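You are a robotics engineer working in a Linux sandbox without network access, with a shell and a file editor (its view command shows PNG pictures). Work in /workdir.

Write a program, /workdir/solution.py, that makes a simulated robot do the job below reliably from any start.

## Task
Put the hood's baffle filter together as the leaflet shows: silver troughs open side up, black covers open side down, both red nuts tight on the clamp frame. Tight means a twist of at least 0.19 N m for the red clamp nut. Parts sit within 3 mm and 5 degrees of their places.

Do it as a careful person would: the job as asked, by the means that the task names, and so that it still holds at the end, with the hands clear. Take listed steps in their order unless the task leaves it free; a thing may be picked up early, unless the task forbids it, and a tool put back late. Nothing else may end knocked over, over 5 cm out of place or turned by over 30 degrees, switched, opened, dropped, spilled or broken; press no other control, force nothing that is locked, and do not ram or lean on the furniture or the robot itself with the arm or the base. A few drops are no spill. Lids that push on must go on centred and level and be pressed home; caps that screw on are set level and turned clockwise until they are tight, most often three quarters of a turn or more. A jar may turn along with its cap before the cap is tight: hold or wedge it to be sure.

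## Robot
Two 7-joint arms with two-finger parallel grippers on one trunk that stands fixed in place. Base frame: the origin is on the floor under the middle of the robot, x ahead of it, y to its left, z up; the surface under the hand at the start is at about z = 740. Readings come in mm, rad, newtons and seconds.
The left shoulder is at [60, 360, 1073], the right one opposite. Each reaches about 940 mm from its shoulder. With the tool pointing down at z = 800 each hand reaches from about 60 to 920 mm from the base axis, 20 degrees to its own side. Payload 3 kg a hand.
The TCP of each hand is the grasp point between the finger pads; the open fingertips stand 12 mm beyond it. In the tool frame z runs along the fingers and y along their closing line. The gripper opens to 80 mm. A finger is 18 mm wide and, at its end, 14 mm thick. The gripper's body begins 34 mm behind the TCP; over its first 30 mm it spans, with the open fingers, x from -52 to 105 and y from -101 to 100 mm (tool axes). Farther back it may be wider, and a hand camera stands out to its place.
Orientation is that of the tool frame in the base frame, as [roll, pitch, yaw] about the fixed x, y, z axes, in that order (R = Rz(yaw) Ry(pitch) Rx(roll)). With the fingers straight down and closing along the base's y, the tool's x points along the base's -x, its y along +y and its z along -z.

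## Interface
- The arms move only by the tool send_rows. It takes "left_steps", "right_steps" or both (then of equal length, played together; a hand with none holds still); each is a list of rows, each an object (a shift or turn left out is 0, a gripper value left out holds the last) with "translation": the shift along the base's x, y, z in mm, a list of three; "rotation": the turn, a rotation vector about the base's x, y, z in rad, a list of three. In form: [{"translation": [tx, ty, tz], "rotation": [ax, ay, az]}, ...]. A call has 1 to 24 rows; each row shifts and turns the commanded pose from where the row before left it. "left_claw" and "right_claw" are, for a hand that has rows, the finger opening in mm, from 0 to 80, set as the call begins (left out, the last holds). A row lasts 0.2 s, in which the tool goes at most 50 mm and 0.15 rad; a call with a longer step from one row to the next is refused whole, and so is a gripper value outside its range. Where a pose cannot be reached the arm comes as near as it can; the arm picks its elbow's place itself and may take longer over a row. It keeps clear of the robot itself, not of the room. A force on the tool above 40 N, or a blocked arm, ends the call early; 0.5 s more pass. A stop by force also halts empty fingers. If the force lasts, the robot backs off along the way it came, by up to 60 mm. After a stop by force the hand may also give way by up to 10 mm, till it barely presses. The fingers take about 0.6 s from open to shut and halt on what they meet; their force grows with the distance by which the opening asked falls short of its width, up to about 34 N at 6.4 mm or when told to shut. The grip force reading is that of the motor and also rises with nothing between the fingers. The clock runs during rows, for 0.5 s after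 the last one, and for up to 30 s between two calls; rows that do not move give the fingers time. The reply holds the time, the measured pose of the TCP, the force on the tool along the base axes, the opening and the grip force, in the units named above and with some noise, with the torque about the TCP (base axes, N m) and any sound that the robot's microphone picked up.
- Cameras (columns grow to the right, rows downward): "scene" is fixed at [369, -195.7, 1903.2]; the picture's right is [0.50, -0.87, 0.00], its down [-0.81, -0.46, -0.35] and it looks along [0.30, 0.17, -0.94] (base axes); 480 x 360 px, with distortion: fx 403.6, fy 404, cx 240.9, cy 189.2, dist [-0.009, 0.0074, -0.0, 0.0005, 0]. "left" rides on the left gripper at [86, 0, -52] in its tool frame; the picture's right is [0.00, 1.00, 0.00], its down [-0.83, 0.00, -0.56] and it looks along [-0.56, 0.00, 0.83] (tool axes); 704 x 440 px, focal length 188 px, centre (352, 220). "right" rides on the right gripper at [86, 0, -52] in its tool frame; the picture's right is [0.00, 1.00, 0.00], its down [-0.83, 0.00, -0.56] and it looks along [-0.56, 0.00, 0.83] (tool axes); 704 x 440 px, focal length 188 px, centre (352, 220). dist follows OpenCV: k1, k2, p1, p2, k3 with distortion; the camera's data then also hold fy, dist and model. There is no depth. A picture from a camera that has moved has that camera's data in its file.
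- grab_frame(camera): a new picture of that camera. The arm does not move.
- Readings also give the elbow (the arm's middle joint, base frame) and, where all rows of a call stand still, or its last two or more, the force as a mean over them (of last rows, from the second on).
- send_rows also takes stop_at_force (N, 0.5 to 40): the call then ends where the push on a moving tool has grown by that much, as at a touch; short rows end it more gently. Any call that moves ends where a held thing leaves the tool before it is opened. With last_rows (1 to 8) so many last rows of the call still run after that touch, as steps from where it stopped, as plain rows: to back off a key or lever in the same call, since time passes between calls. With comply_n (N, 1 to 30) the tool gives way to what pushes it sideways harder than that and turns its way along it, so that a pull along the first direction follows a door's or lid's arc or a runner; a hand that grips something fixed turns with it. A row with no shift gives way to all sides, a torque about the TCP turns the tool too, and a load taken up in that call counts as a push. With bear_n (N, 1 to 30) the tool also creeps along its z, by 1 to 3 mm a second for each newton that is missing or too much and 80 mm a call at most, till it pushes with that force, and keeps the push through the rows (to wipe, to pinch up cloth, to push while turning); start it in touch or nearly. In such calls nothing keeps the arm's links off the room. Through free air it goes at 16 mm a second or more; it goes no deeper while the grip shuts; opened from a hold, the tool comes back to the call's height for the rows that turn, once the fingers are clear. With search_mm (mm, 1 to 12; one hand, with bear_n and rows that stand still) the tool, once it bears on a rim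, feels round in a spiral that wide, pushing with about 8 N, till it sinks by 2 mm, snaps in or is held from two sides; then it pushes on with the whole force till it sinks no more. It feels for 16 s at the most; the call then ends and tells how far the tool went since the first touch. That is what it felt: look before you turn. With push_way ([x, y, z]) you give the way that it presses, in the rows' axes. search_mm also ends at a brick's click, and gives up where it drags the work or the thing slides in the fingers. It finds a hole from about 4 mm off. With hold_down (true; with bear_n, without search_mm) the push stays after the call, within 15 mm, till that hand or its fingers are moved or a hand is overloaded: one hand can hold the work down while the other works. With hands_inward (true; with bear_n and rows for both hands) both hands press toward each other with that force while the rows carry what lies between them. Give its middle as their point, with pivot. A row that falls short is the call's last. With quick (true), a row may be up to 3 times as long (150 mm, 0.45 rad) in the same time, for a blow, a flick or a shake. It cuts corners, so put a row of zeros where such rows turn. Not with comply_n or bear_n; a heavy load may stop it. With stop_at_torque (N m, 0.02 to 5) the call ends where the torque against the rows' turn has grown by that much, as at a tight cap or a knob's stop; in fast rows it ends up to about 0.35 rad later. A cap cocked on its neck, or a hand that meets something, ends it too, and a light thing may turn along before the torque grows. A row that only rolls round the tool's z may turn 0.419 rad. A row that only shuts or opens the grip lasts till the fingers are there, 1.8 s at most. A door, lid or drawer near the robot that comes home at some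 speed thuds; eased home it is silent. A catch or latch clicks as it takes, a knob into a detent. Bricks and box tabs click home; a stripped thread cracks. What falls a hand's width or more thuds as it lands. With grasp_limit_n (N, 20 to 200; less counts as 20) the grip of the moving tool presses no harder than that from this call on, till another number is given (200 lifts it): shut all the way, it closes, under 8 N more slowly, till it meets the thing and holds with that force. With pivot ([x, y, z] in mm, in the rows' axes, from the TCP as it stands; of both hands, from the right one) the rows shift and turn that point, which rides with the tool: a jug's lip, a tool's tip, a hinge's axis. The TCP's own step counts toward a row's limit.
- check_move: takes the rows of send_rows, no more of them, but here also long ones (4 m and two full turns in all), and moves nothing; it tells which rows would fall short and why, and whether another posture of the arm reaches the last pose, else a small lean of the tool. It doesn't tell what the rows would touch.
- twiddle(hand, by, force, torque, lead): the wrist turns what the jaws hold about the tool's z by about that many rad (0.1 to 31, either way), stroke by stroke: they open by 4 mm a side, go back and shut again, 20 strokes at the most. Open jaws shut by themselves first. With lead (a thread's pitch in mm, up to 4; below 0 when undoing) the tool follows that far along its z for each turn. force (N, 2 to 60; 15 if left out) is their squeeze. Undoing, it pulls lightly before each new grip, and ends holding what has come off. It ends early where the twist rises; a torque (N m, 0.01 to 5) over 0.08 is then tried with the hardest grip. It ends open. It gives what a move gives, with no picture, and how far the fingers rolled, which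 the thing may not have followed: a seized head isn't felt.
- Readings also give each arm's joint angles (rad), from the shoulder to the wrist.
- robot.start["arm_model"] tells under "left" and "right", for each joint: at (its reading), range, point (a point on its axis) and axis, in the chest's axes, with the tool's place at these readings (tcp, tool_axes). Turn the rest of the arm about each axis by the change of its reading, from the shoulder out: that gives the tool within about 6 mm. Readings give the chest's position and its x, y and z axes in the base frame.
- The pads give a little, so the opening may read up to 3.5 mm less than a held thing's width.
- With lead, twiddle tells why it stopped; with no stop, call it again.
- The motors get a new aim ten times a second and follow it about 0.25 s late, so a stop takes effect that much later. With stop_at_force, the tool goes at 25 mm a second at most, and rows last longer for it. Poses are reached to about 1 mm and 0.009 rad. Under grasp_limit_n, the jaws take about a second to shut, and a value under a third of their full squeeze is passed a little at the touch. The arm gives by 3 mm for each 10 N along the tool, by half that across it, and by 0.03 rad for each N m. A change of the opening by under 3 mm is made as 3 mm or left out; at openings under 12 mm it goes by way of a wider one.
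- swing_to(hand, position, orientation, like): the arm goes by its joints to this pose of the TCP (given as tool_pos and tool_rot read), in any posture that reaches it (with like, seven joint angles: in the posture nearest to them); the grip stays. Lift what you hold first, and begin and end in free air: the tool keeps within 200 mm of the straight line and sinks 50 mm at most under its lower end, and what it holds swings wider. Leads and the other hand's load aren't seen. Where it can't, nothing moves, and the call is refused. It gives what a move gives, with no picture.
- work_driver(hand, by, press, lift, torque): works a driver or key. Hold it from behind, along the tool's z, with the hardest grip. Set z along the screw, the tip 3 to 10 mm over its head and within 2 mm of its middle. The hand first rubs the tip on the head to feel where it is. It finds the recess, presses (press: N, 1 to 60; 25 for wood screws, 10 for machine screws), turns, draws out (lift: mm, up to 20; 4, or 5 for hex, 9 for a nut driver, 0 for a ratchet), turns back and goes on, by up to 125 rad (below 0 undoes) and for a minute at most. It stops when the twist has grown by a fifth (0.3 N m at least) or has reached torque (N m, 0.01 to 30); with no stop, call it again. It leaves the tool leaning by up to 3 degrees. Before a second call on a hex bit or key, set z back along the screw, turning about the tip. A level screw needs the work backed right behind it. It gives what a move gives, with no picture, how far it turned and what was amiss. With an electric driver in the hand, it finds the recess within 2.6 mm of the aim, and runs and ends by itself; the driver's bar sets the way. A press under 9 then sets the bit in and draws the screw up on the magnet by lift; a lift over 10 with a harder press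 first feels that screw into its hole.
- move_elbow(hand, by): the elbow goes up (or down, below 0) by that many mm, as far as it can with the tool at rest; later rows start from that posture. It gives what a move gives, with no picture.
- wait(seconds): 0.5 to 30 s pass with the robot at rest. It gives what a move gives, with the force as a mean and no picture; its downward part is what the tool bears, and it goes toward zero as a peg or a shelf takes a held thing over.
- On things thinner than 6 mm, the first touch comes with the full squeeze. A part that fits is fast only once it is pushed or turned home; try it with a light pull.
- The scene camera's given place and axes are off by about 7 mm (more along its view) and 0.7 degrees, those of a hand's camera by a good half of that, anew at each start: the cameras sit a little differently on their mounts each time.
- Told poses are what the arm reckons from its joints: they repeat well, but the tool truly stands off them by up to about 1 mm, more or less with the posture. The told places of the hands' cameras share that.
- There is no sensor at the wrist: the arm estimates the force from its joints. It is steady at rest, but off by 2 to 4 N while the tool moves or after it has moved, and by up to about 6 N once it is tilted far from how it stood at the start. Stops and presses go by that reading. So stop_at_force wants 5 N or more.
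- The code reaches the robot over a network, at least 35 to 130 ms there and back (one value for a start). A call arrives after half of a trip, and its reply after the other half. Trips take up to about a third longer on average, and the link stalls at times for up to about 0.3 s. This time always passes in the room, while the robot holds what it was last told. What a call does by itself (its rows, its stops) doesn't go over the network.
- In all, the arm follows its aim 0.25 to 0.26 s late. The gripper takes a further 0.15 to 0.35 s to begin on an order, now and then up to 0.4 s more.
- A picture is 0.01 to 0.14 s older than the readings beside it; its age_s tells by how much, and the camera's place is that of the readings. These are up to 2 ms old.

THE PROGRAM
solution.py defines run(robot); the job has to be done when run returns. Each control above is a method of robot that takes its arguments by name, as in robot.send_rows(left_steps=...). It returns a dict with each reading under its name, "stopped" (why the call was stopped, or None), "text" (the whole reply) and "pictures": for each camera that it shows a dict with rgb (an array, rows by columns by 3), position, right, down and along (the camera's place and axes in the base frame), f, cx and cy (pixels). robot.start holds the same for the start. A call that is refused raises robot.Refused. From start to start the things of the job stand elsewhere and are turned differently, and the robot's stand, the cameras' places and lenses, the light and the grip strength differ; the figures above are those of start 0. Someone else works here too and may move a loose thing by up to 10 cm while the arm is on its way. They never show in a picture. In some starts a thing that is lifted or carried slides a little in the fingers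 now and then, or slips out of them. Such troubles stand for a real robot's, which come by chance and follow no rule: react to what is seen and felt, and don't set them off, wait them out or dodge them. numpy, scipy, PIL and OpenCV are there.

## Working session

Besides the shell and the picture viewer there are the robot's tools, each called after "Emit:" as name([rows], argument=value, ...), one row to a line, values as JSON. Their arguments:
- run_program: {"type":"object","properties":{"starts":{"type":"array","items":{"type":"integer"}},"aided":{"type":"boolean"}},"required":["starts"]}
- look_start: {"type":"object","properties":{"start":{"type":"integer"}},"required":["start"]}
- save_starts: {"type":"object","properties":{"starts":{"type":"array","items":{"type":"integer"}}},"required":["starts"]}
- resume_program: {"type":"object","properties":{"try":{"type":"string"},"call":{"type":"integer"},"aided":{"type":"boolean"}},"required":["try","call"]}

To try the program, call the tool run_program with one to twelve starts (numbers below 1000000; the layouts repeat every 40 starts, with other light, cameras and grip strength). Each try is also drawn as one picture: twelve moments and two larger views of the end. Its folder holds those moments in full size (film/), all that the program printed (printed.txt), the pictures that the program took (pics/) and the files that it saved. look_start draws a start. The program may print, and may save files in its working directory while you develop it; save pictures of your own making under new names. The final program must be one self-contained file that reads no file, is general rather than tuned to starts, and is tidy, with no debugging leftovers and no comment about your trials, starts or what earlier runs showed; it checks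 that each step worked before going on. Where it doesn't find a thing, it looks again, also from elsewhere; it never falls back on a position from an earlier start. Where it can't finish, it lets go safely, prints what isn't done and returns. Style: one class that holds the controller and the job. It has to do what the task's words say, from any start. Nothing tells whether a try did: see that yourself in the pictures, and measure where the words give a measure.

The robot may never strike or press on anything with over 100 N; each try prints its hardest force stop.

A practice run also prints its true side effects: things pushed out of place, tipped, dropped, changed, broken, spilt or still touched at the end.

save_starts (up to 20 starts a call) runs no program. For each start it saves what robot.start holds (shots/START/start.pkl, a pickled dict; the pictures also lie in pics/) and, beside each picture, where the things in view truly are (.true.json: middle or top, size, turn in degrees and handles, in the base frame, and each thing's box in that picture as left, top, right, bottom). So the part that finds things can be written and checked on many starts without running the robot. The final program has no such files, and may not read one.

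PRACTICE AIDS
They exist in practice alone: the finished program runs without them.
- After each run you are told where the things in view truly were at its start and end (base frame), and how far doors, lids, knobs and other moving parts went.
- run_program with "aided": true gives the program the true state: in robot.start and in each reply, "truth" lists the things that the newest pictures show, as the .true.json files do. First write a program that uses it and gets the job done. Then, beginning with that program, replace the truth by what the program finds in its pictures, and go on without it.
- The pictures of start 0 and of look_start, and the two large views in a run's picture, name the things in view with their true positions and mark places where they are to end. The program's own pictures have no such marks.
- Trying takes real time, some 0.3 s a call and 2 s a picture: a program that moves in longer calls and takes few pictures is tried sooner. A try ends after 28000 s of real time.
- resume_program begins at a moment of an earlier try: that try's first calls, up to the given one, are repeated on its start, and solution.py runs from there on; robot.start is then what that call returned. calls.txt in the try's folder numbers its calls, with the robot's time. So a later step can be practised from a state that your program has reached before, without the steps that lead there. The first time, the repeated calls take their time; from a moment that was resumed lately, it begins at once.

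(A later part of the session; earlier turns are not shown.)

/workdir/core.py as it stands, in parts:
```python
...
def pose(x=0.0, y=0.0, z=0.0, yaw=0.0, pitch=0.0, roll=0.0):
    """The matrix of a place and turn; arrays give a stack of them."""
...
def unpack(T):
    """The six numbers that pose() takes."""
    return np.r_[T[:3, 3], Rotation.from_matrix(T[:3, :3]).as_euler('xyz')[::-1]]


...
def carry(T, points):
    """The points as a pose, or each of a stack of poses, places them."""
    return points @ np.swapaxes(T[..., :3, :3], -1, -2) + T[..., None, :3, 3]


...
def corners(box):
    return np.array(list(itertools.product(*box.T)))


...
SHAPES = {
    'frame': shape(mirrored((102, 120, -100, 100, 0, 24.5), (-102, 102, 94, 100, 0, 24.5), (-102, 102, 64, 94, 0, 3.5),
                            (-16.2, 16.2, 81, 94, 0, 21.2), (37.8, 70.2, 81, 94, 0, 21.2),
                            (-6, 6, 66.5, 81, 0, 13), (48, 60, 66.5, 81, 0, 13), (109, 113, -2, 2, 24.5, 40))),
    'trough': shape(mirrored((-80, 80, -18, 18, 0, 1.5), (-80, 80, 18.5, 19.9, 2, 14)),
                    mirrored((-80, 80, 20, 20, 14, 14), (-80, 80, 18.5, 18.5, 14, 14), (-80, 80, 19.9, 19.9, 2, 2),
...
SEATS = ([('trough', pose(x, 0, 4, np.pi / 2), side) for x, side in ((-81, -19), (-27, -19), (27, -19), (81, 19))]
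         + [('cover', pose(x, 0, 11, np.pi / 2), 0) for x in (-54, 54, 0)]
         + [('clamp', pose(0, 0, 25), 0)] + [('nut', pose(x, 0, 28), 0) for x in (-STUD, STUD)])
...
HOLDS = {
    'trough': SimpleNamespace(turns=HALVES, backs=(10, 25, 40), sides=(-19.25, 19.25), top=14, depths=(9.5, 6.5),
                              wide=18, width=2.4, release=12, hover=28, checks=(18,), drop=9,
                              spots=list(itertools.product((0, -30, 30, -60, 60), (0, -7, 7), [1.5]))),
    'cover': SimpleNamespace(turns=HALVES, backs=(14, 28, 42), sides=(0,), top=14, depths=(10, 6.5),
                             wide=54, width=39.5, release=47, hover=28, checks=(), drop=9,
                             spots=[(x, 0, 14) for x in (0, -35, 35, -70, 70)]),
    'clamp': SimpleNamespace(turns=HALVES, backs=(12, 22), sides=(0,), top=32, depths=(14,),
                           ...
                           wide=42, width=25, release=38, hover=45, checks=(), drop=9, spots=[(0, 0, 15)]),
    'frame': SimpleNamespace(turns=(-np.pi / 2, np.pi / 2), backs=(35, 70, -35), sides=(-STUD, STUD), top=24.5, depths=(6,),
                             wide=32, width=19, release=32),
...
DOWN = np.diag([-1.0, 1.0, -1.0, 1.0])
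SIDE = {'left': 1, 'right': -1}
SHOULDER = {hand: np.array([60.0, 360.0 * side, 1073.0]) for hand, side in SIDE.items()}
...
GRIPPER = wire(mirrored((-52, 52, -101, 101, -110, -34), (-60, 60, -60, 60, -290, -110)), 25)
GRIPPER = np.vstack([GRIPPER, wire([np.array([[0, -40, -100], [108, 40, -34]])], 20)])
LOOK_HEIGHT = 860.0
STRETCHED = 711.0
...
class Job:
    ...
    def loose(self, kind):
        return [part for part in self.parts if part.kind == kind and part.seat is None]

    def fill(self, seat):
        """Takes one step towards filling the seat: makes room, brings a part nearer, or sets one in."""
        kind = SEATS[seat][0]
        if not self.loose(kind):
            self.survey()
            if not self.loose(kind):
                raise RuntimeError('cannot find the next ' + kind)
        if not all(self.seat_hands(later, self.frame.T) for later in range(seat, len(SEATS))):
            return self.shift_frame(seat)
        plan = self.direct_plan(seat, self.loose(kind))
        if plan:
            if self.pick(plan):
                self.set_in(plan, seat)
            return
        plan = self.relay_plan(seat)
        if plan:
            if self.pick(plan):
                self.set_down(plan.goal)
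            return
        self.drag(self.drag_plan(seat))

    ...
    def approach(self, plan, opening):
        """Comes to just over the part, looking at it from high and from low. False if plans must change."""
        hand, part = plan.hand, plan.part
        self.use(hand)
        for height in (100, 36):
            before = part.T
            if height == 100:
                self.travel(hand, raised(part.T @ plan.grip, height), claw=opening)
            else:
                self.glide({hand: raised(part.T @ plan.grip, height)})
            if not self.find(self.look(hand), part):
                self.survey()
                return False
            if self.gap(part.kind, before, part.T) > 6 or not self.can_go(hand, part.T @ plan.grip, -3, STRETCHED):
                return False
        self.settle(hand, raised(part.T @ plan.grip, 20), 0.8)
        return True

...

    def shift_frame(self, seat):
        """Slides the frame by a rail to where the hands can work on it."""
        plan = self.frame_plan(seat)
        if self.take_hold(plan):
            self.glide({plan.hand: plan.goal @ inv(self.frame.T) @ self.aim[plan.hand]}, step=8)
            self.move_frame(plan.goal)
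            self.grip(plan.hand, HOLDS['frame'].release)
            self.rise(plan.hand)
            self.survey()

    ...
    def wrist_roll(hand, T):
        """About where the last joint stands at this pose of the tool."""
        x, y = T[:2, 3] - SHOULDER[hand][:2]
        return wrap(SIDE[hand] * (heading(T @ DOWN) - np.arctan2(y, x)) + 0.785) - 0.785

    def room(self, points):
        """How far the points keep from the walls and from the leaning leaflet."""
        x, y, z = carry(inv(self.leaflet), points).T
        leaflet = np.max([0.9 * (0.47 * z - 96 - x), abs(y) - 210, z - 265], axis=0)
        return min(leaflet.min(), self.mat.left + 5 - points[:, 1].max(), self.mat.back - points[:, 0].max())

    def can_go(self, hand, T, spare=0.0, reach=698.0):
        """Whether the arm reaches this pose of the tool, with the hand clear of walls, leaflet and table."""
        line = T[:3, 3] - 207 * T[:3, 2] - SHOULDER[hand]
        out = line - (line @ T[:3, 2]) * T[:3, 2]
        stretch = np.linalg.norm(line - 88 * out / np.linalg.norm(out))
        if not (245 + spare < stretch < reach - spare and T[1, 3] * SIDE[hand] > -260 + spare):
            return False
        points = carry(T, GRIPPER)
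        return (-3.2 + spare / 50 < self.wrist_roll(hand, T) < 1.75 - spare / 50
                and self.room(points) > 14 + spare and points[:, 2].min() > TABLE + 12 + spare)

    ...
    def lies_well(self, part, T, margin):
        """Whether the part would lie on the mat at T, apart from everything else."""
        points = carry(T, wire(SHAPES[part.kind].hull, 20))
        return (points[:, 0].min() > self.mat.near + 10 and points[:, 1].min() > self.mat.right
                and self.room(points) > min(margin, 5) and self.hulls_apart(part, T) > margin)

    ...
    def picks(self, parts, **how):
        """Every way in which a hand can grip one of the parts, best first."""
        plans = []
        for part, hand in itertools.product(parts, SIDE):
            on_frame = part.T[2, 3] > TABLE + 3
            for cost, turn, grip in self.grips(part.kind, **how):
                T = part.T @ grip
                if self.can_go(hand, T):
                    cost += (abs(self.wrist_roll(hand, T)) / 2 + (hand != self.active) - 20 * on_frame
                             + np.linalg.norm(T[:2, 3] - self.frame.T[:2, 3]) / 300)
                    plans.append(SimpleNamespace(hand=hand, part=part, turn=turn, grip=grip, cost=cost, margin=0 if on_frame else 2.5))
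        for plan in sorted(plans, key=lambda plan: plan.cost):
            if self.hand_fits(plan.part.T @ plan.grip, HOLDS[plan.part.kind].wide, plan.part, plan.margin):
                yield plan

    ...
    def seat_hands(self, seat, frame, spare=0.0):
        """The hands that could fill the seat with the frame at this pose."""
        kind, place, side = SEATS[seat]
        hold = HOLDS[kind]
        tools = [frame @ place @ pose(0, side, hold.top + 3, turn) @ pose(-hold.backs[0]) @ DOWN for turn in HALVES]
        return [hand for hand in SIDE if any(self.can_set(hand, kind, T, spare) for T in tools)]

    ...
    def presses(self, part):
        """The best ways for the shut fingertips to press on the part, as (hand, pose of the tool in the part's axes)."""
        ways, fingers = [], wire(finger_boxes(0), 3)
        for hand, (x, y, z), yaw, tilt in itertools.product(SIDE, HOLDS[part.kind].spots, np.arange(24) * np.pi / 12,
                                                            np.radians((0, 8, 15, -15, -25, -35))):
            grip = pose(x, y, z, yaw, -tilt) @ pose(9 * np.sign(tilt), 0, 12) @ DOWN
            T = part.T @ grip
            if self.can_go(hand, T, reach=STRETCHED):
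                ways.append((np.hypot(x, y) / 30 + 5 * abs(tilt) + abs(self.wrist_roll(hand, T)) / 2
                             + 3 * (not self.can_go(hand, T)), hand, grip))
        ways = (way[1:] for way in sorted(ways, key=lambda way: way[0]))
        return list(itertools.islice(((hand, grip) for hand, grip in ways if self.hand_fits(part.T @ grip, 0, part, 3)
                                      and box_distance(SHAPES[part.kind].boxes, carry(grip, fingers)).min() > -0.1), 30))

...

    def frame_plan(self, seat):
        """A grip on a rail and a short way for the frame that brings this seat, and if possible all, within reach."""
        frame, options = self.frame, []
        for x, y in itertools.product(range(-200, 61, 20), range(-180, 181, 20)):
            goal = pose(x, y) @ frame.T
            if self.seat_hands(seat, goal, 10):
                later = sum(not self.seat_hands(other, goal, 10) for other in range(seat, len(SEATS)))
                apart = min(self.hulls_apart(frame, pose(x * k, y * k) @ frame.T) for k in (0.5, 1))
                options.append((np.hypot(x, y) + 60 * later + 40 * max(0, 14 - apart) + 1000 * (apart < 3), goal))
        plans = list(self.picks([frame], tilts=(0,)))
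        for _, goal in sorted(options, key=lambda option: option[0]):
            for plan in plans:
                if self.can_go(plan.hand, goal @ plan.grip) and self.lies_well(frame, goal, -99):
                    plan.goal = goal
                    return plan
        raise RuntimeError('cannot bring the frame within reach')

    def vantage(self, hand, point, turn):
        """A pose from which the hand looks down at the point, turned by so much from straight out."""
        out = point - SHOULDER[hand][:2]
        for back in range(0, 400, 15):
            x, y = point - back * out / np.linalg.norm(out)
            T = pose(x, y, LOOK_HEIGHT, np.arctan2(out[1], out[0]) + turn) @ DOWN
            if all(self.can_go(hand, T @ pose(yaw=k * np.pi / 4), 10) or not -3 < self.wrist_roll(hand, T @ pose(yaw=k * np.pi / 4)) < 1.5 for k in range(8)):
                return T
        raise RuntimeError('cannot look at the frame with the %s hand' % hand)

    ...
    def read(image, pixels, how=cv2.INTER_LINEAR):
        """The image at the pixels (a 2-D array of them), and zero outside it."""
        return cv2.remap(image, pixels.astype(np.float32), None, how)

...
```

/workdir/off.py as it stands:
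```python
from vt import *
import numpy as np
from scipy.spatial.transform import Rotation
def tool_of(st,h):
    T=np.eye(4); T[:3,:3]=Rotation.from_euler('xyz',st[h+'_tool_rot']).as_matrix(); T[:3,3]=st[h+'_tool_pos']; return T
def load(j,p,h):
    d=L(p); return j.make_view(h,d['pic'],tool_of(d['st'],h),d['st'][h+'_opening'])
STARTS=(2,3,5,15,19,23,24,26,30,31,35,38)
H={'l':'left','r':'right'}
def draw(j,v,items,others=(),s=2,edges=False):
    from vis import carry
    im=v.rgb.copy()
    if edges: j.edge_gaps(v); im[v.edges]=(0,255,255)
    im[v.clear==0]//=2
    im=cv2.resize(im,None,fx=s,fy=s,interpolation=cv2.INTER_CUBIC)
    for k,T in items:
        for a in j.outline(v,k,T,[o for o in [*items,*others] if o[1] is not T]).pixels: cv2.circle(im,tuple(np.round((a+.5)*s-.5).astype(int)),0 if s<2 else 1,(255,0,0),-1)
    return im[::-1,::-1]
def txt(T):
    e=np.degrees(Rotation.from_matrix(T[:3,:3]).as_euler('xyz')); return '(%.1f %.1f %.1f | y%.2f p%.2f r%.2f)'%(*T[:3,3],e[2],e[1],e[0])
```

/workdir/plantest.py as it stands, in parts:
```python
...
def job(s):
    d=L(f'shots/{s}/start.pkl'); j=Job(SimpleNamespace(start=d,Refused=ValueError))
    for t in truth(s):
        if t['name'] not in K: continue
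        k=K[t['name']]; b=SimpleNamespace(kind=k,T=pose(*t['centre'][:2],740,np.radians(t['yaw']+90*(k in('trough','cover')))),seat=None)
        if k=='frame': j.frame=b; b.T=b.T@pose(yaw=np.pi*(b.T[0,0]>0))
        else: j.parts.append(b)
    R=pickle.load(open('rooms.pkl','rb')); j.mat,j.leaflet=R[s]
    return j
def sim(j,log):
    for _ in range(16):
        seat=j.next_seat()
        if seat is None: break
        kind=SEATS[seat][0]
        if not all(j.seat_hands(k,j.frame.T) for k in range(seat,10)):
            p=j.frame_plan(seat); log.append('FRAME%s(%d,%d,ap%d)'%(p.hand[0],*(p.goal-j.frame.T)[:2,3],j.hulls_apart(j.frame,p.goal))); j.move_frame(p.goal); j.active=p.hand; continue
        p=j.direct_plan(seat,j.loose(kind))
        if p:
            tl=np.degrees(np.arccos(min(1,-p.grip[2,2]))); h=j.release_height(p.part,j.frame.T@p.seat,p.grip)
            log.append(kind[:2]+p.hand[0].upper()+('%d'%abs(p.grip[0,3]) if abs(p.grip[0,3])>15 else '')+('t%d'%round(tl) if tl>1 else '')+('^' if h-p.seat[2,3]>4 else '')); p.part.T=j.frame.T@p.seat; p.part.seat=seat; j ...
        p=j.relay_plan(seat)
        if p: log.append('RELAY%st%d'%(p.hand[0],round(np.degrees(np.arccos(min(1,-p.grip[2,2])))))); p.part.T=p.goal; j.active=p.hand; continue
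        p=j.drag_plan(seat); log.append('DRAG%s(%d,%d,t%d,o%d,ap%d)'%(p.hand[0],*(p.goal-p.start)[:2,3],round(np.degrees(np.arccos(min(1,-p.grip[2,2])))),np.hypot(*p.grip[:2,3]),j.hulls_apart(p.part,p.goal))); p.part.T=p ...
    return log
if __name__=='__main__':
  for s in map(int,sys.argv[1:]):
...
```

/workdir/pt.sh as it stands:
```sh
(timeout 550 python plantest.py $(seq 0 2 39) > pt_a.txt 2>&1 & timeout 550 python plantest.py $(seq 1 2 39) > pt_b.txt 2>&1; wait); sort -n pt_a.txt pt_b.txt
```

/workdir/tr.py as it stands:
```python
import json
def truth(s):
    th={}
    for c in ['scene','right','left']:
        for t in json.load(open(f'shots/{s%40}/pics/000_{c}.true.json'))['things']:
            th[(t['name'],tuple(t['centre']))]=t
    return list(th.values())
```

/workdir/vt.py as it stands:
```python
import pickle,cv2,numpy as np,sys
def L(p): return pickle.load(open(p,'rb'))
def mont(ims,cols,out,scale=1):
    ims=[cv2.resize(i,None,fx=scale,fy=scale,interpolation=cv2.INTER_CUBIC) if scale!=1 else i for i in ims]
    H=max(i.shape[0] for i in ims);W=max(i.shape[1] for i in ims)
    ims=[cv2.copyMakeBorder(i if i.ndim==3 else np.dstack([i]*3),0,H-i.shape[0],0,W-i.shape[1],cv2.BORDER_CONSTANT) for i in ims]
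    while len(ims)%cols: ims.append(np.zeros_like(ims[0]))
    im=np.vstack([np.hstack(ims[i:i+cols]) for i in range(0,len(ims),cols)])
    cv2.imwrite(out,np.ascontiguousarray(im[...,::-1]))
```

```bash
cd /workdir && python - <<'E'
s=open('core.py').read()
s=s.replace('''        if not all(self.seat_hands(later, self.frame.T) for later in range(seat, len(SEATS))):
            return self.shift_frame(seat)
''','''        plan = self.frame_plan(seat)
        if plan:
            return self.shift_frame(plan)
''')
s=s.replace('''    def shift_frame(self, seat):
        """Slides the frame by a rail to where the hands can work on it."""
        plan = self.frame_plan(seat)
''','''    def shift_frame(self, plan):
        """Slides the frame by a rail to where the hands can work on it."""
''')
old=s[s.index("    def frame_plan("):s.index("    def vantage(")]
new='''    def frame_plan(self, seat):
        """A grip on a rail and a short way for the frame that brings the open seats within reach, or None.

        While loose parts are in the way, this waits for as long as the next seat can be filled as it is.
        """
        frame, seats = self.frame, range(seat, len(SEATS))
        if all(self.seat_hands(later, frame.T) for later in seats):
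            return None
        urgent = not self.seat_hands(seat, frame.T)
        plans = list(self.picks([frame], tilts=(0,)))
        shifts = sorted(itertools.product(range(-150, 31, 15), range(-135, 136, 15)), key=np.linalg.norm)
        for needed, margin in [(seats, 12)] + [([seat], 12), ([seat], 3), ([seat], -99)] * urgent:
            for x, y in shifts:
                goal = pose(x, y) @ frame.T
                plan = next((plan for plan in plans if self.can_go(plan.hand, goal @ plan.grip)), None)
                if (plan and all(self.seat_hands(later, goal, 8) for later in needed[::-1])
                        and all(self.lies_well(frame, pose(x * share, y * share) @ frame.T, margin) for share in (1, 0.5))):
                    plan.goal = goal
                    return plan
        if urgent:
            raise RuntimeError('cannot bring the frame within reach')
        return None

'''
s=s.replace(old,new)
s=s.replace("top=24.5, depths=(6,)","top=24.5, depths=(6, 3.9)")
s=s.replace('''                if self.can_go(hand, T):
                    cost += (abs(self.wrist_roll(hand, T)) / 2 + (hand != self.active) - 20 * on_frame
''','''                if self.can_go(hand, T, reach=STRETCHED):
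                    cost += (abs(self.wrist_roll(hand, T)) / 2 + (hand != self.active) - 20 * on_frame + 3 * (not self.can_go(hand, T))
''')
open('core.py','w').write(s)
s=open('plantest.py').read()
s=s.replace("""        if not all(j.seat_hands(k,j.frame.T) for k in range(seat,10)):
            p=j.frame_plan(seat); log""","""        p=j.frame_plan(seat)
        if p:
            log""")
s=s.replace("j.mat,j.leaflet=R[s]","""j.mat,j.leaflet=R[s]; j.mat.near=min(j.mat.near,265)
    for t in truth(s):
        if 'leaflet' in t['name']: j.leaflet=pose(*t['centre'][:2],740,np.radians(t['yaw']+90))""")
open('plantest.py','w').write(s)
E
python - <<'E'
import sys; sys.path.insert(0,'/workdir')
import os; os.chdir('/workdir')
from plantest import *
R=pickle.load(open('rooms.pkl','rb'))
for s in (2,3,5,15,19,23,24,26,30,31,35,38):
    print(s,[ (t['name'],t['centre'],t['yaw']) for t in truth(s) if t['name'] not in K],unpack(R[s][1])[[0,1,3]].round(2))
E
export OMP_NUM_THREADS=1; bash pt.sh
```

```text
2 [] [1009.   -5.    0.]
3 [] [1.015e+03 1.450e+02 2.000e-02]
5 [] [1024.  -71.    0.]
15 [] [1.012e+03 1.090e+02 5.000e-02]
19 [] [976.  52.   0.]
23 [('baffle filter leaflet', [1006.0, -82.0, 873.0], -90.0)] [ 1.012e+03 -8.300e+01  3.000e-02]
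24 [('baffle filter leaflet', [957.0, -85.0, 873.0], -91.0)] [ 9.64e+02 -8.30e+01  2.00e-02]
26 [('baffle filter leaflet', [953.0, 140.0, 873.0], -90.0)] [943. 139.   0.]
30 [] [940. 196.   0.]
31 [] [1072.   88.    0.]
35 [] [9.46e+02 2.41e+02 5.00e-02]
38 [] [1.003e+03 1.810e+02 3.000e-02]
0 trL trL trL trL40^ coL coL28 DRAGl(-41,-17,t0,o0,ap99) coL^ clR RELAYrt0 nuL nuR 2s
1 trL trL trL DRAGl(17,41,t0,o0,ap34) trL40t8^ coL coR DRAGl(-26,-64,t0,o35,ap99) coL^ clR nuR nuR 2s
2 trL trL trL DRAGl(-41,17,t25,o4,ap51) trL^ coL coL DRAGl(0,-100,t8,o68,ap99) coL^ clR nuR nuR 2s
3 FRAMEl(-60,0,ap38) trL trL trL DRAGl(-17,41,t35,o30,ap85) trL40t16^ coL coL coL^ RELAYrt0 clL nuL nuR 3s
4 trL trL trL DRAGl(-92,38,t35,o0,ap27) trL^ coL coL DRAGl(0,-70,t8,o7,ap99) coL^ RELAYrt0 clL nuL RELAYrt8 nuL 3s
5 trL trL trL RELAYlt16 trL^ coL coR DRAGl(-31,-31,t0,o0,ap99) coL^ clR nuR nuR 2s
6 trL trL trL trL40^ coL coL DRAGl(-64,26,t25,o33,ap99) coL^ clR nuR nuR 2s
7 trR trR24 trL DRAGl(0,45,t15,o58,ap80) trL40t16^ coL coL coR^ clR nuR nuR 2s
8 FRAMEr(-60,0,ap51) trL trL trL DRAGl(41,17,t0,o7,ap84) RELAYlt0 trL^ coL coL DRAGl(-41,-17,t0,o0,ap99) coLt20^ clR RELAYrt0 nuL nuR 4s
9 trR trR25 trL DRAGl(17,41,t8,o1,ap18) trL25^ coL coL coL^ clR nuR RELAYrt0 nuL 2s
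10 trL trL trL trL^ coL coR coL42^ clR RELAYrt0 nuL nuR 2s
11 trL trL trL RELAYlt0 trL^ coL coR DRAGl(-31,-31,t0,o0,ap99) coL^ clR nuR nuR 4s
12 trR trL trL DRAGl(31,31,t35,o59,ap78) DRAGl(0,45,t15,o54,ap71) trL40t16^ coL coL DRAGl(-17,-41,t0,o0,ap99) coLt30^ clR nuR RELAYrt0 nuL 2s
13 trL trL trL RELAYlt0 trL^ coL coL28t8 DRAGl(-41,-17,t0,o0,ap99) coL^ clR RELAYrt0 nuL nuR 3s
14 trL trL trL DRAGl(0,45,t15,o5,ap99) trLt30^ coL coL coL28^ clR nuR RELAYrt8 nuR 2s
15 FRAMEr(-60,0,ap12) trL trL trL trLt30^ coL coL DRAGl(-31,-31,t8,o7,ap99) coL42^ RELAYrt0 clL nuL nuR 2s
16 trL trL trL DRAGl(-17,41,t8,o0,ap9) trL^ coL coL DRAGl(-17,-41,t0,o0,ap99) coL28^ RELAYrt0 clL nuL nuR 3s
17 trR trR trL trL^ coL coL coR^ clR nuR RELAYrt0 nuL 3s
18 trL trL trL trL24t16^ coL coL coL^ clR RELAYrt0 nuL nuR 1s
19 trR trL trL DRAGl(-17,41,t8,o7,ap30) trL^ coL coL coR^ clR nuR nuR 3s
20 trL trL trL trL40t16^ coL coR DRAGl(-31,-31,t0,o0,ap99) coLt20^ clR nuR RELAYrt10 nuL 1s
21 trL trL trL DRAGl(-70,-70,t35,o60,ap9) RELAYlt0 trL^ coL coL DRAGl(-17,-41,t0,o0,ap99) coL^ RELAYrt0 clL nuL nuR 4s
22 trL trL trL trL40t16^ coL coL DRAGl(-49,-49,t0,o0,ap99) coL^ clR nuL nuR 1s
23 FRAMEl(-75,-30,ap12) trR trR trL DRAGl(-31,31,t25,o3,ap37) RELAYlt8 trL^ coL coR DRAGl(-41,-17,t0,o0,ap99) RELAYlt20 coL^ clR nuR nuR 4s
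24 trL trL trL FAIL cannot get at the next trough
25 trL trL trL40 trL25t8^ coL coL coR^ clR nuR nuR 1s
26 trL trL trL trL40^ coL coL coL^ clRt8 nuR nuR 1s
27 trL trL trL trL24^ coL coL coL^ clR nuL nuR 3s
28 trL trL trL trL40^ coL coL coL^ clR nuR nuR 2s
29 trL trL trL trL^ coL coL coL^ RELAYrt0 clL RELAYrt0 nuL nuR 2s
30 FRAMEr(-15,0,ap38) trL trL trL DRAGl(-41,17,t15,o5,ap16) trLt10^ coL coL FAIL cannot get at the next cover
31 trL trL trL DRAGl(-70,0,t35,o30,ap84) trLt10^ coL coL coR^ clR22 RELAYrt0 nuL nuR 2s
32 trL trL trL trL40t16^ coL coL coL42t16^ clR nuR nuR 1s
33 FRAMEl(-45,0,ap29) trR trR trL trL40t16^ coL coL coR^ clR nuR nuR 1s
34 trL trL trL trL^ coL coL DRAGl(-41,-17,t0,o0,ap99) coL42^ clR nuR nuR 2s
35 FRAMEr(-45,0,ap61) trL trL trL DRAGl(-41,17,t0,o7,ap31) trL^ coL coR DRAGl(-26,-64,t0,o35,ap99) coL^ clL nuL nuR 2s
36 trR trL DRAGl(-41,17,t8,o7,ap12) trL FAIL cannot get at the next trough
37 trL trL trL DRAGl(-41,17,t0,o0,ap8) trL^ coL coR DRAGl(-31,-31,t0,o0,ap99) coLt20^ clR nuR nuR 2s
38 FRAMEr(-45,0,ap26) trL trL trL DRAGl(17,41,t8,o1,ap9) DRAGl(17,41,t15,o2,ap15) DRAGl(-91,-91,t15,o5,ap15) trL^ coL coL coL^ clLt16 nuL nuR 4s
39 trL trL trL DRAGl(0,45,t15,o57,ap33) trL40t16^ coL coL coL^ RELAYrt0 clL nuL nuR 2s
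```

```bash
cd /workdir && cat > topv.py <<'E'
from plantest import *
from vt import mont
def pic(j,title=''):
    im=np.full((520,760,3),255,np.uint8); k=0.5
    def px(P): return np.c_[(850-P[:,1])*k,(1250-P[:,0])*k].round().astype(np.int32)
    def poly(T,box,c): cv2.polylines(im,[cv2.convexHull(px(carry(T,corners(box))))],True,c,1)
    m=j.mat; poly(np.eye(4),np.array([[m.near,m.right,0],[m.back,m.left,0]]),(0,160,0))
    poly(j.leaflet,np.array([[-96,-210,0],[96,210,0]]),(0,0,255))
    for p in [j.frame,*j.parts]: poly(p.T,SHAPES[p.kind].hull[0],dict(frame=(0,0,0),trough=(120,120,255),cover=(60,60,60),clamp=(200,120,0),nut=(255,0,0))[p.kind])
    for h in SIDE: cv2.circle(im,tuple(px(SHOULDER[h][None])[0]),int(790*k),(200,200,200),1)
    cv2.putText(im,title,(10,20),0,.7,(0,0,0),2)
    return im
if __name__=='__main__':
    mont([pic(job(int(s)),s) for s in sys.argv[1:]],2,'v/top.png')
E
python topv.py 24 30 36 38 1 9; python - <<'E'
import sys; sys.path.insert(0,'/workdir')
import os; os.chdir('/workdir')
from vt import *
mont([L(f'shots/{s}/start.pkl')['pictures']['scene']['rgb'] for s in (24,30,36,38,1,9)],3,'v/sc.png',1.3)
E
```

```text
(no output)
```

View /workdir/v/top.png

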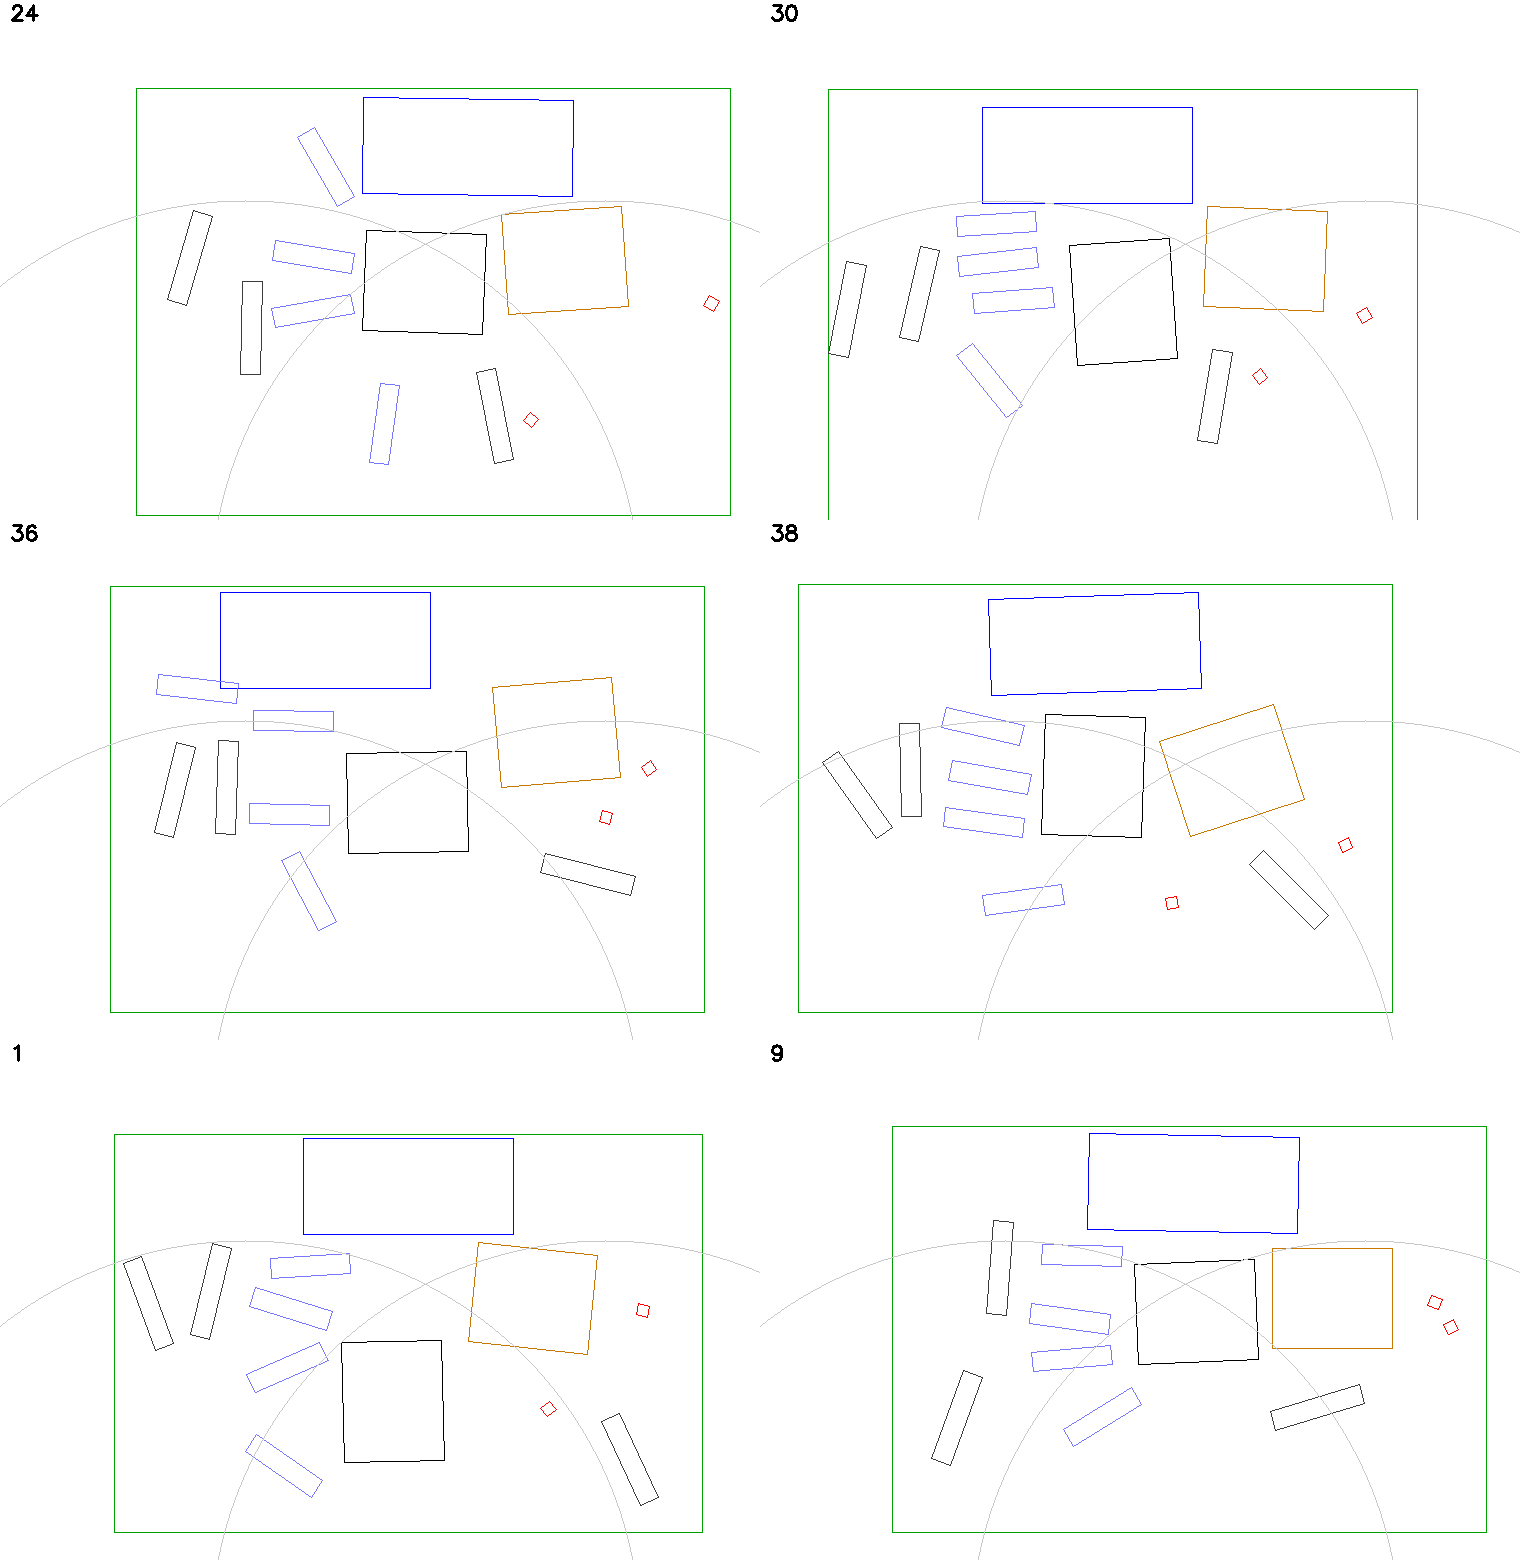

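View /workdir/v/sc.png

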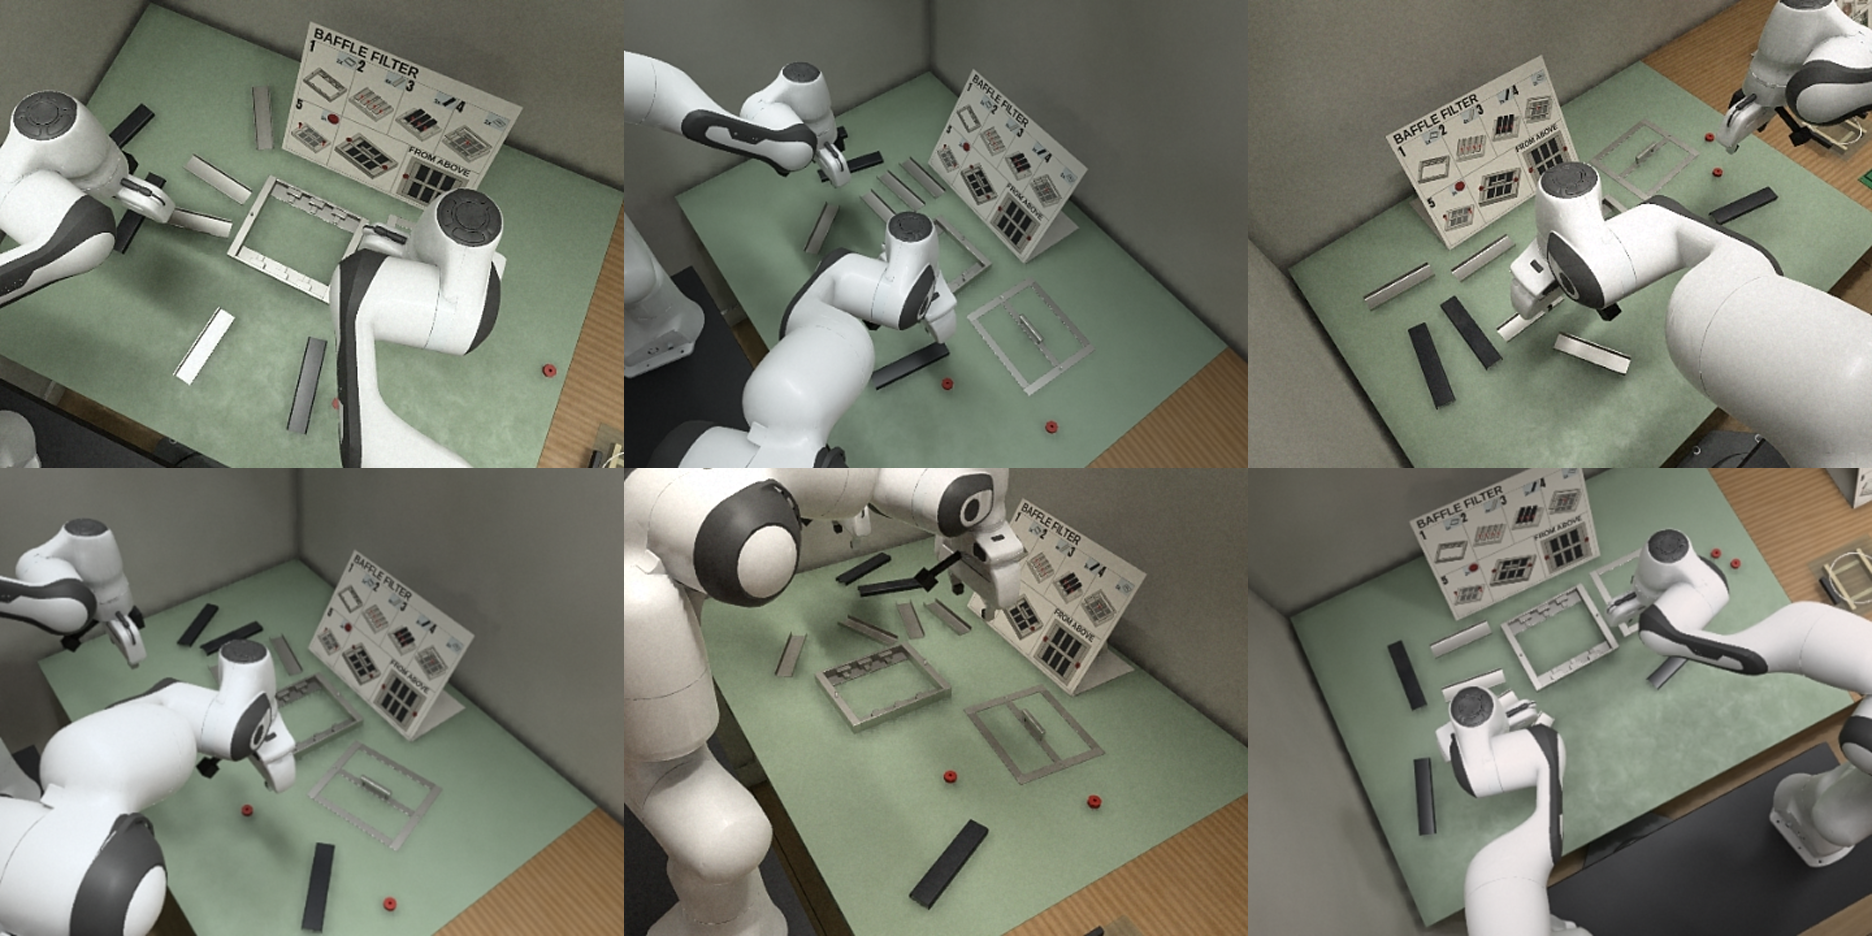

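```bash
cd /workdir && cat > dbg.py <<'E'
from plantest import *
for s,kind,key in ((30,'cover',lambda p:p.T[1,3]),(24,'trough',lambda p:p.T[0,3])):
    j=job(s)
    p=max(j.loose(kind),key=key); j.parts=[p]
    print(s,txt(p.T),txt(j.leaflet),vars(j.mat),len(j.presses(p)))
    out=[]
    for (x,y,z),yaw,tilt in itertools.product(HOLDS[kind].spots,np.arange(24)*np.pi/12,np.radians((0,8,15,-15,-25,-35))):
        T=p.T@pose(x, y, z, yaw, -tilt) @ pose(9 * np.sign(tilt), 0, 12) @ DOWN
        line = T[:3, 3] - 207 * T[:3, 2] - SHOULDER['left']
        o = line - (line @ T[:3, 2]) * T[:3, 2]
        st = np.linalg.norm(line - 88 * o / np.linalg.norm(o))
        P=carry(T,GRIPPER)
        if st<712: out.append((-round(j.room(P)),x,y,round(st),round(np.degrees(tilt)),round(j.wrist_roll('left',T),2),round(P[:,2].min()-740)))
    for o in sorted(out)[:8]: print('  ',tuple(map(float,o)))
E
python dbg.py
```

```text
30 (632.0 676.0 740.0 | y-11.00 p0.00 r0.00) (940.0 196.0 740.0 | y0.00 p0.00 r0.00) {'left': np.float64(715.0), 'right': np.float64(-464.0), 'near': np.float64(211.0), 'back': np.float64(1072.0)} 0
   (-3.0, 70.0, 0.0, 615.0, 15.0, 1.19, 33.0)
   (3.0, 35.0, 0.0, 587.0, 15.0, 1.16, 33.0)
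   (4.0, 70.0, 0.0, 622.0, 8.0, 1.19, 46.0)
   (7.0, 70.0, 0.0, 629.0, 0.0, 1.2, 60.0)
   (8.0, 70.0, 0.0, 606.0, 15.0, 0.93, 33.0)
   (10.0, 0.0, 0.0, 559.0, 15.0, 1.13, 33.0)
   (10.0, 35.0, 0.0, 594.0, 8.0, 1.16, 46.0)
   (13.0, 35.0, 0.0, 601.0, 0.0, 1.17, 60.0)
24 (917.0 199.0 740.0 | y-150.00 p0.00 r0.00) (957.0 -85.0 740.0 | y-1.00 p0.00 r0.00) {'left': np.float64(577.0), 'right': np.float64(-611.0), 'near': np.float64(220.0), 'back': np.float64(1075.0)} 0
   (-9.0, 60.0, -7.0, 664.0, -35.0, -2.91, 15.0)
   (-8.0, 60.0, -7.0, 710.0, 15.0, -0.56, 20.0)
   (-7.0, 60.0, -7.0, 705.0, 15.0, -0.29, 20.0)
   (-6.0, 60.0, -7.0, 672.0, -35.0, -3.7, 15.0)
   (-4.0, 0.0, -7.0, 709.0, -35.0, -3.49, 15.0)
   (-4.0, 30.0, -7.0, 684.0, -35.0, -3.2, 15.0)
   (-4.0, 60.0, -7.0, 665.0, -35.0, -3.44, 15.0)
   (-4.0, 60.0, 0.0, 710.0, 15.0, -0.29, 20.0)
```

```bash
cd /workdir && python - <<'E'
s=open('core.py').read()
s=s.replace("> 6 or not self.can_go(hand, part.T @ plan.grip, -3, STRETCHED):","> 5:")
s=s.replace('''            if self.can_go(hand, T, reach=STRETCHED):
                ways.append((np.hypot(x, y) / 30 + 5 * abs(tilt) + abs(self.wrist_roll(hand, T)) / 2
                             + 3 * (not self.can_go(hand, T)), hand, grip))''','''            if self.can_go(hand, T, -12):
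                ways.append((np.hypot(x, 2 * y) / 30 + 5 * abs(tilt) + abs(self.wrist_roll(hand, T)) / 2
                             + 2 * sum(not self.can_go(hand, T, spare) for spare in (0, -4, -8)), hand, grip))''')
s=s.replace("(0, -30, 30, -60, 60), (0, -7, 7), [1.5]","(0, -35, 35, -68, 68), (0, -7, 7), [1.5]")
s=s.replace("spots=[(x, 0, 14) for x in (0, -35, 35, -70, 70)]","spots=list(itertools.product((0, -40, 40, -78, 78), (0, -12, 12), [14]))")
s=s.replace("np.array([[0, -40, -100], [108, 40, -34]])","np.array([[0, -30, -100], [108, 30, -34]])")
s=s.replace("-3.2 + spare / 50 < self.wrist_roll(hand, T) < 1.75 - spare / 50","-3.2 + spare / 100 < self.wrist_roll(hand, T) < 1.7 - spare / 100")
open('core.py','w').write(s)
s=open('plantest.py').read()
s=s.replace("    return j\n","    if s==36: j.leaflet=pose(1005,75,740)\n    return j\n")
open('plantest.py','w').write(s)
E
export OMP_NUM_THREADS=1; bash pt.sh | cut -c1-170
```

```text
0 trL trL trL trL40^ coL coL28 DRAGl(-41,-17,t0,o0,ap99) coL^ clR RELAYrt0 nuL nuR 2s
1 trL trL trL DRAGl(17,41,t0,o0,ap34) trL40t8^ coL coR DRAGl(-26,-64,t0,o12,ap99) coL^ clR nuR nuR 2s
2 trL trL trL DRAGl(-41,17,t25,o3,ap51) trL^ coL coL DRAGl(0,-100,t8,o38,ap99) coL^ clR nuR nuR 2s
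3 FRAMEl(-60,0,ap38) trL trL trL DRAGl(-17,41,t15,o62,ap85) trL40t16^ coL coL coL^ RELAYrt0 clL nuL nuR 3s
4 trL trL trL DRAGl(-92,38,t35,o0,ap27) trL^ coL coL DRAGl(0,-70,t0,o12,ap99) coL^ RELAYrt0 clL nuL RELAYrt8 nuL 3s
5 trL trL trL RELAYlt16 trL^ coL coR DRAGl(-31,-31,t0,o0,ap99) coL^ clR nuR nuR 3s
6 trL trL trL trL40^ coL coL DRAGl(-64,26,t15,o78,ap99) coL^ clR nuR nuR 2s
7 trR trR24 trL DRAGl(0,45,t15,o66,ap80) trL40t16^ coL coL coR^ clR nuR nuR 2s
8 FRAMEr(-60,0,ap51) trL trL trL DRAGl(41,17,t0,o7,ap84) RELAYlt0 trL^ coL coL DRAGl(-41,-17,t0,o0,ap99) coLt20^ clR RELAYrt0 nuL nuR 5s
9 trR trR25 trL DRAGl(17,41,t8,o1,ap18) trL25^ coL coL coL^ clR nuR RELAYrt0 nuL 2s
10 trL trL trL trL^ coL coR coL42^ clR RELAYrt0 nuL nuR 2s
11 trL trL trL RELAYlt0 trL^ coL coR DRAGl(-31,-31,t0,o0,ap99) coL^ clR nuR nuR 4s
12 trR trL trL DRAGl(31,31,t15,o62,ap78) DRAGl(0,45,t15,o62,ap71) trL40t16^ coL coL DRAGl(-31,-31,t0,o0,ap99) coLt30^ clR nuR RELAYrt0 nuL 2s
13 trL trL trL RELAYlt0 trL^ coL coL28t8 DRAGl(-41,-17,t0,o0,ap99) coL^ clR RELAYrt0 nuL nuR 4s
14 trL trL trL DRAGl(0,45,t15,o5,ap99) trLt30^ coL coL coL28^ clR nuR RELAYrt8 nuR 2s
15 FRAMEr(-60,0,ap12) trL trL trL trLt30^ coL coL DRAGl(-31,-31,t0,o12,ap99) coL42^ RELAYrt0 clL nuL nuR 2s
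16 trL trL trL DRAGl(-17,41,t8,o0,ap9) trL^ coL coL DRAGl(-17,-41,t0,o0,ap99) coL28^ RELAYrt0 clL nuL nuR 3s
17 trR trR trL trL^ coL coL coR^ clR nuR RELAYrt0 nuL 3s
18 trL trL trL trL24t16^ coL coL coL^ clR RELAYrt0 nuL nuR 1s
19 trR trL trL DRAGl(-17,41,t8,o7,ap30) trL^ coL coL coR^ clR nuR nuR 3s
20 trL trL trL trL40t16^ coL coR DRAGl(-31,-31,t0,o0,ap99) coLt20^ clR nuR RELAYrt10 nuL 2s
21 trL trL trL DRAGl(-70,-70,t35,o35,ap9) RELAYlt0 trL^ coL coL DRAGl(-17,-41,t0,o0,ap99) coL^ RELAYrt0 clL nuL nuR 4s
22 trL trL trL trL40t16^ coL coL DRAGl(-49,-49,t0,o0,ap99) coL^ clR nuL nuR 2s
23 FRAMEl(-75,-30,ap12) trR trR trL DRAGl(-31,31,t25,o3,ap37) RELAYlt8 trL^ coL coR DRAGl(-41,-17,t0,o0,ap99) RELAYlt20 coL^ clR nuR nuR 4s
24 trL trL trL DRAGl(-26,64,t15,o65,ap96) trL24t16^ coL coL DRAGl(-41,-17,t0,o0,ap99) coLt30^ clR nuL nuR 2s
25 trL trL trL40 trL25t8^ coL coL coR^ clR nuR nuR 1s
26 trL trL trL trL40^ coL coL coL^ clRt8 nuR nuR 1s
27 trL trL trL trL24^ coL coL coL^ clR nuL nuR 3s
28 trL trL trL trL40^ coL coL coL^ clR nuR nuR 2s
29 trL trL trL trL^ coL coL coL^ RELAYrt0 clL RELAYrt0 nuL nuR 2s
30 FRAMEr(-15,0,ap38) trL trL trL DRAGl(-41,17,t15,o5,ap16) trLt10^ coL coL DRAGl(-49,-120,t15,o76,ap99) coL^ clR nuL nuR 3s
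31 trL trL trL DRAGl(-70,0,t35,o35,ap84) RELAYlt0 trL^ coL coL coR^ clR22 RELAYrt0 nuL nuR 3s
32 trL trL trL trL40t16^ coL coL coL42t16^ clR nuR nuR 1s
33 FRAMEl(-45,0,ap29) trR trR trL trL40t16^ coL coL coR^ clR nuR nuR 1s
34 trL trL trL trL^ coL coL DRAGl(-41,-17,t0,o0,ap99) coL42^ clR nuR nuR 2s
35 FRAMEr(-45,0,ap61) trL trL trL DRAGl(-41,17,t0,o7,ap31) trL^ coL coR DRAGl(-26,-64,t0,o12,ap99) coL^ clL nuL nuR 3s
36 trR trL DRAGl(-41,17,t8,o7,ap12) trL DRAGl(-64,26,t35,o0,ap10) trL^ coL coL coR^ clR nuR RELAYrt0 nuL 4s
37 trL trL trL DRAGl(-41,17,t0,o0,ap8) trL^ coL coR DRAGl(-31,-31,t0,o0,ap99) coLt20^ clR nuR nuR 3s
38 FRAMEr(-45,0,ap26) trL trL trL DRAGl(17,41,t8,o1,ap9) DRAGl(17,41,t15,o2,ap15) DRAGl(-91,-91,t15,o5,ap15) trL^ coL coL coL^ clLt16 nuL nuR 4s
39 trL trL trL DRAGl(0,45,t15,o65,ap33) trL40t16^ coL coL coL^ RELAYrt0 clL nuL nuR 2s
```

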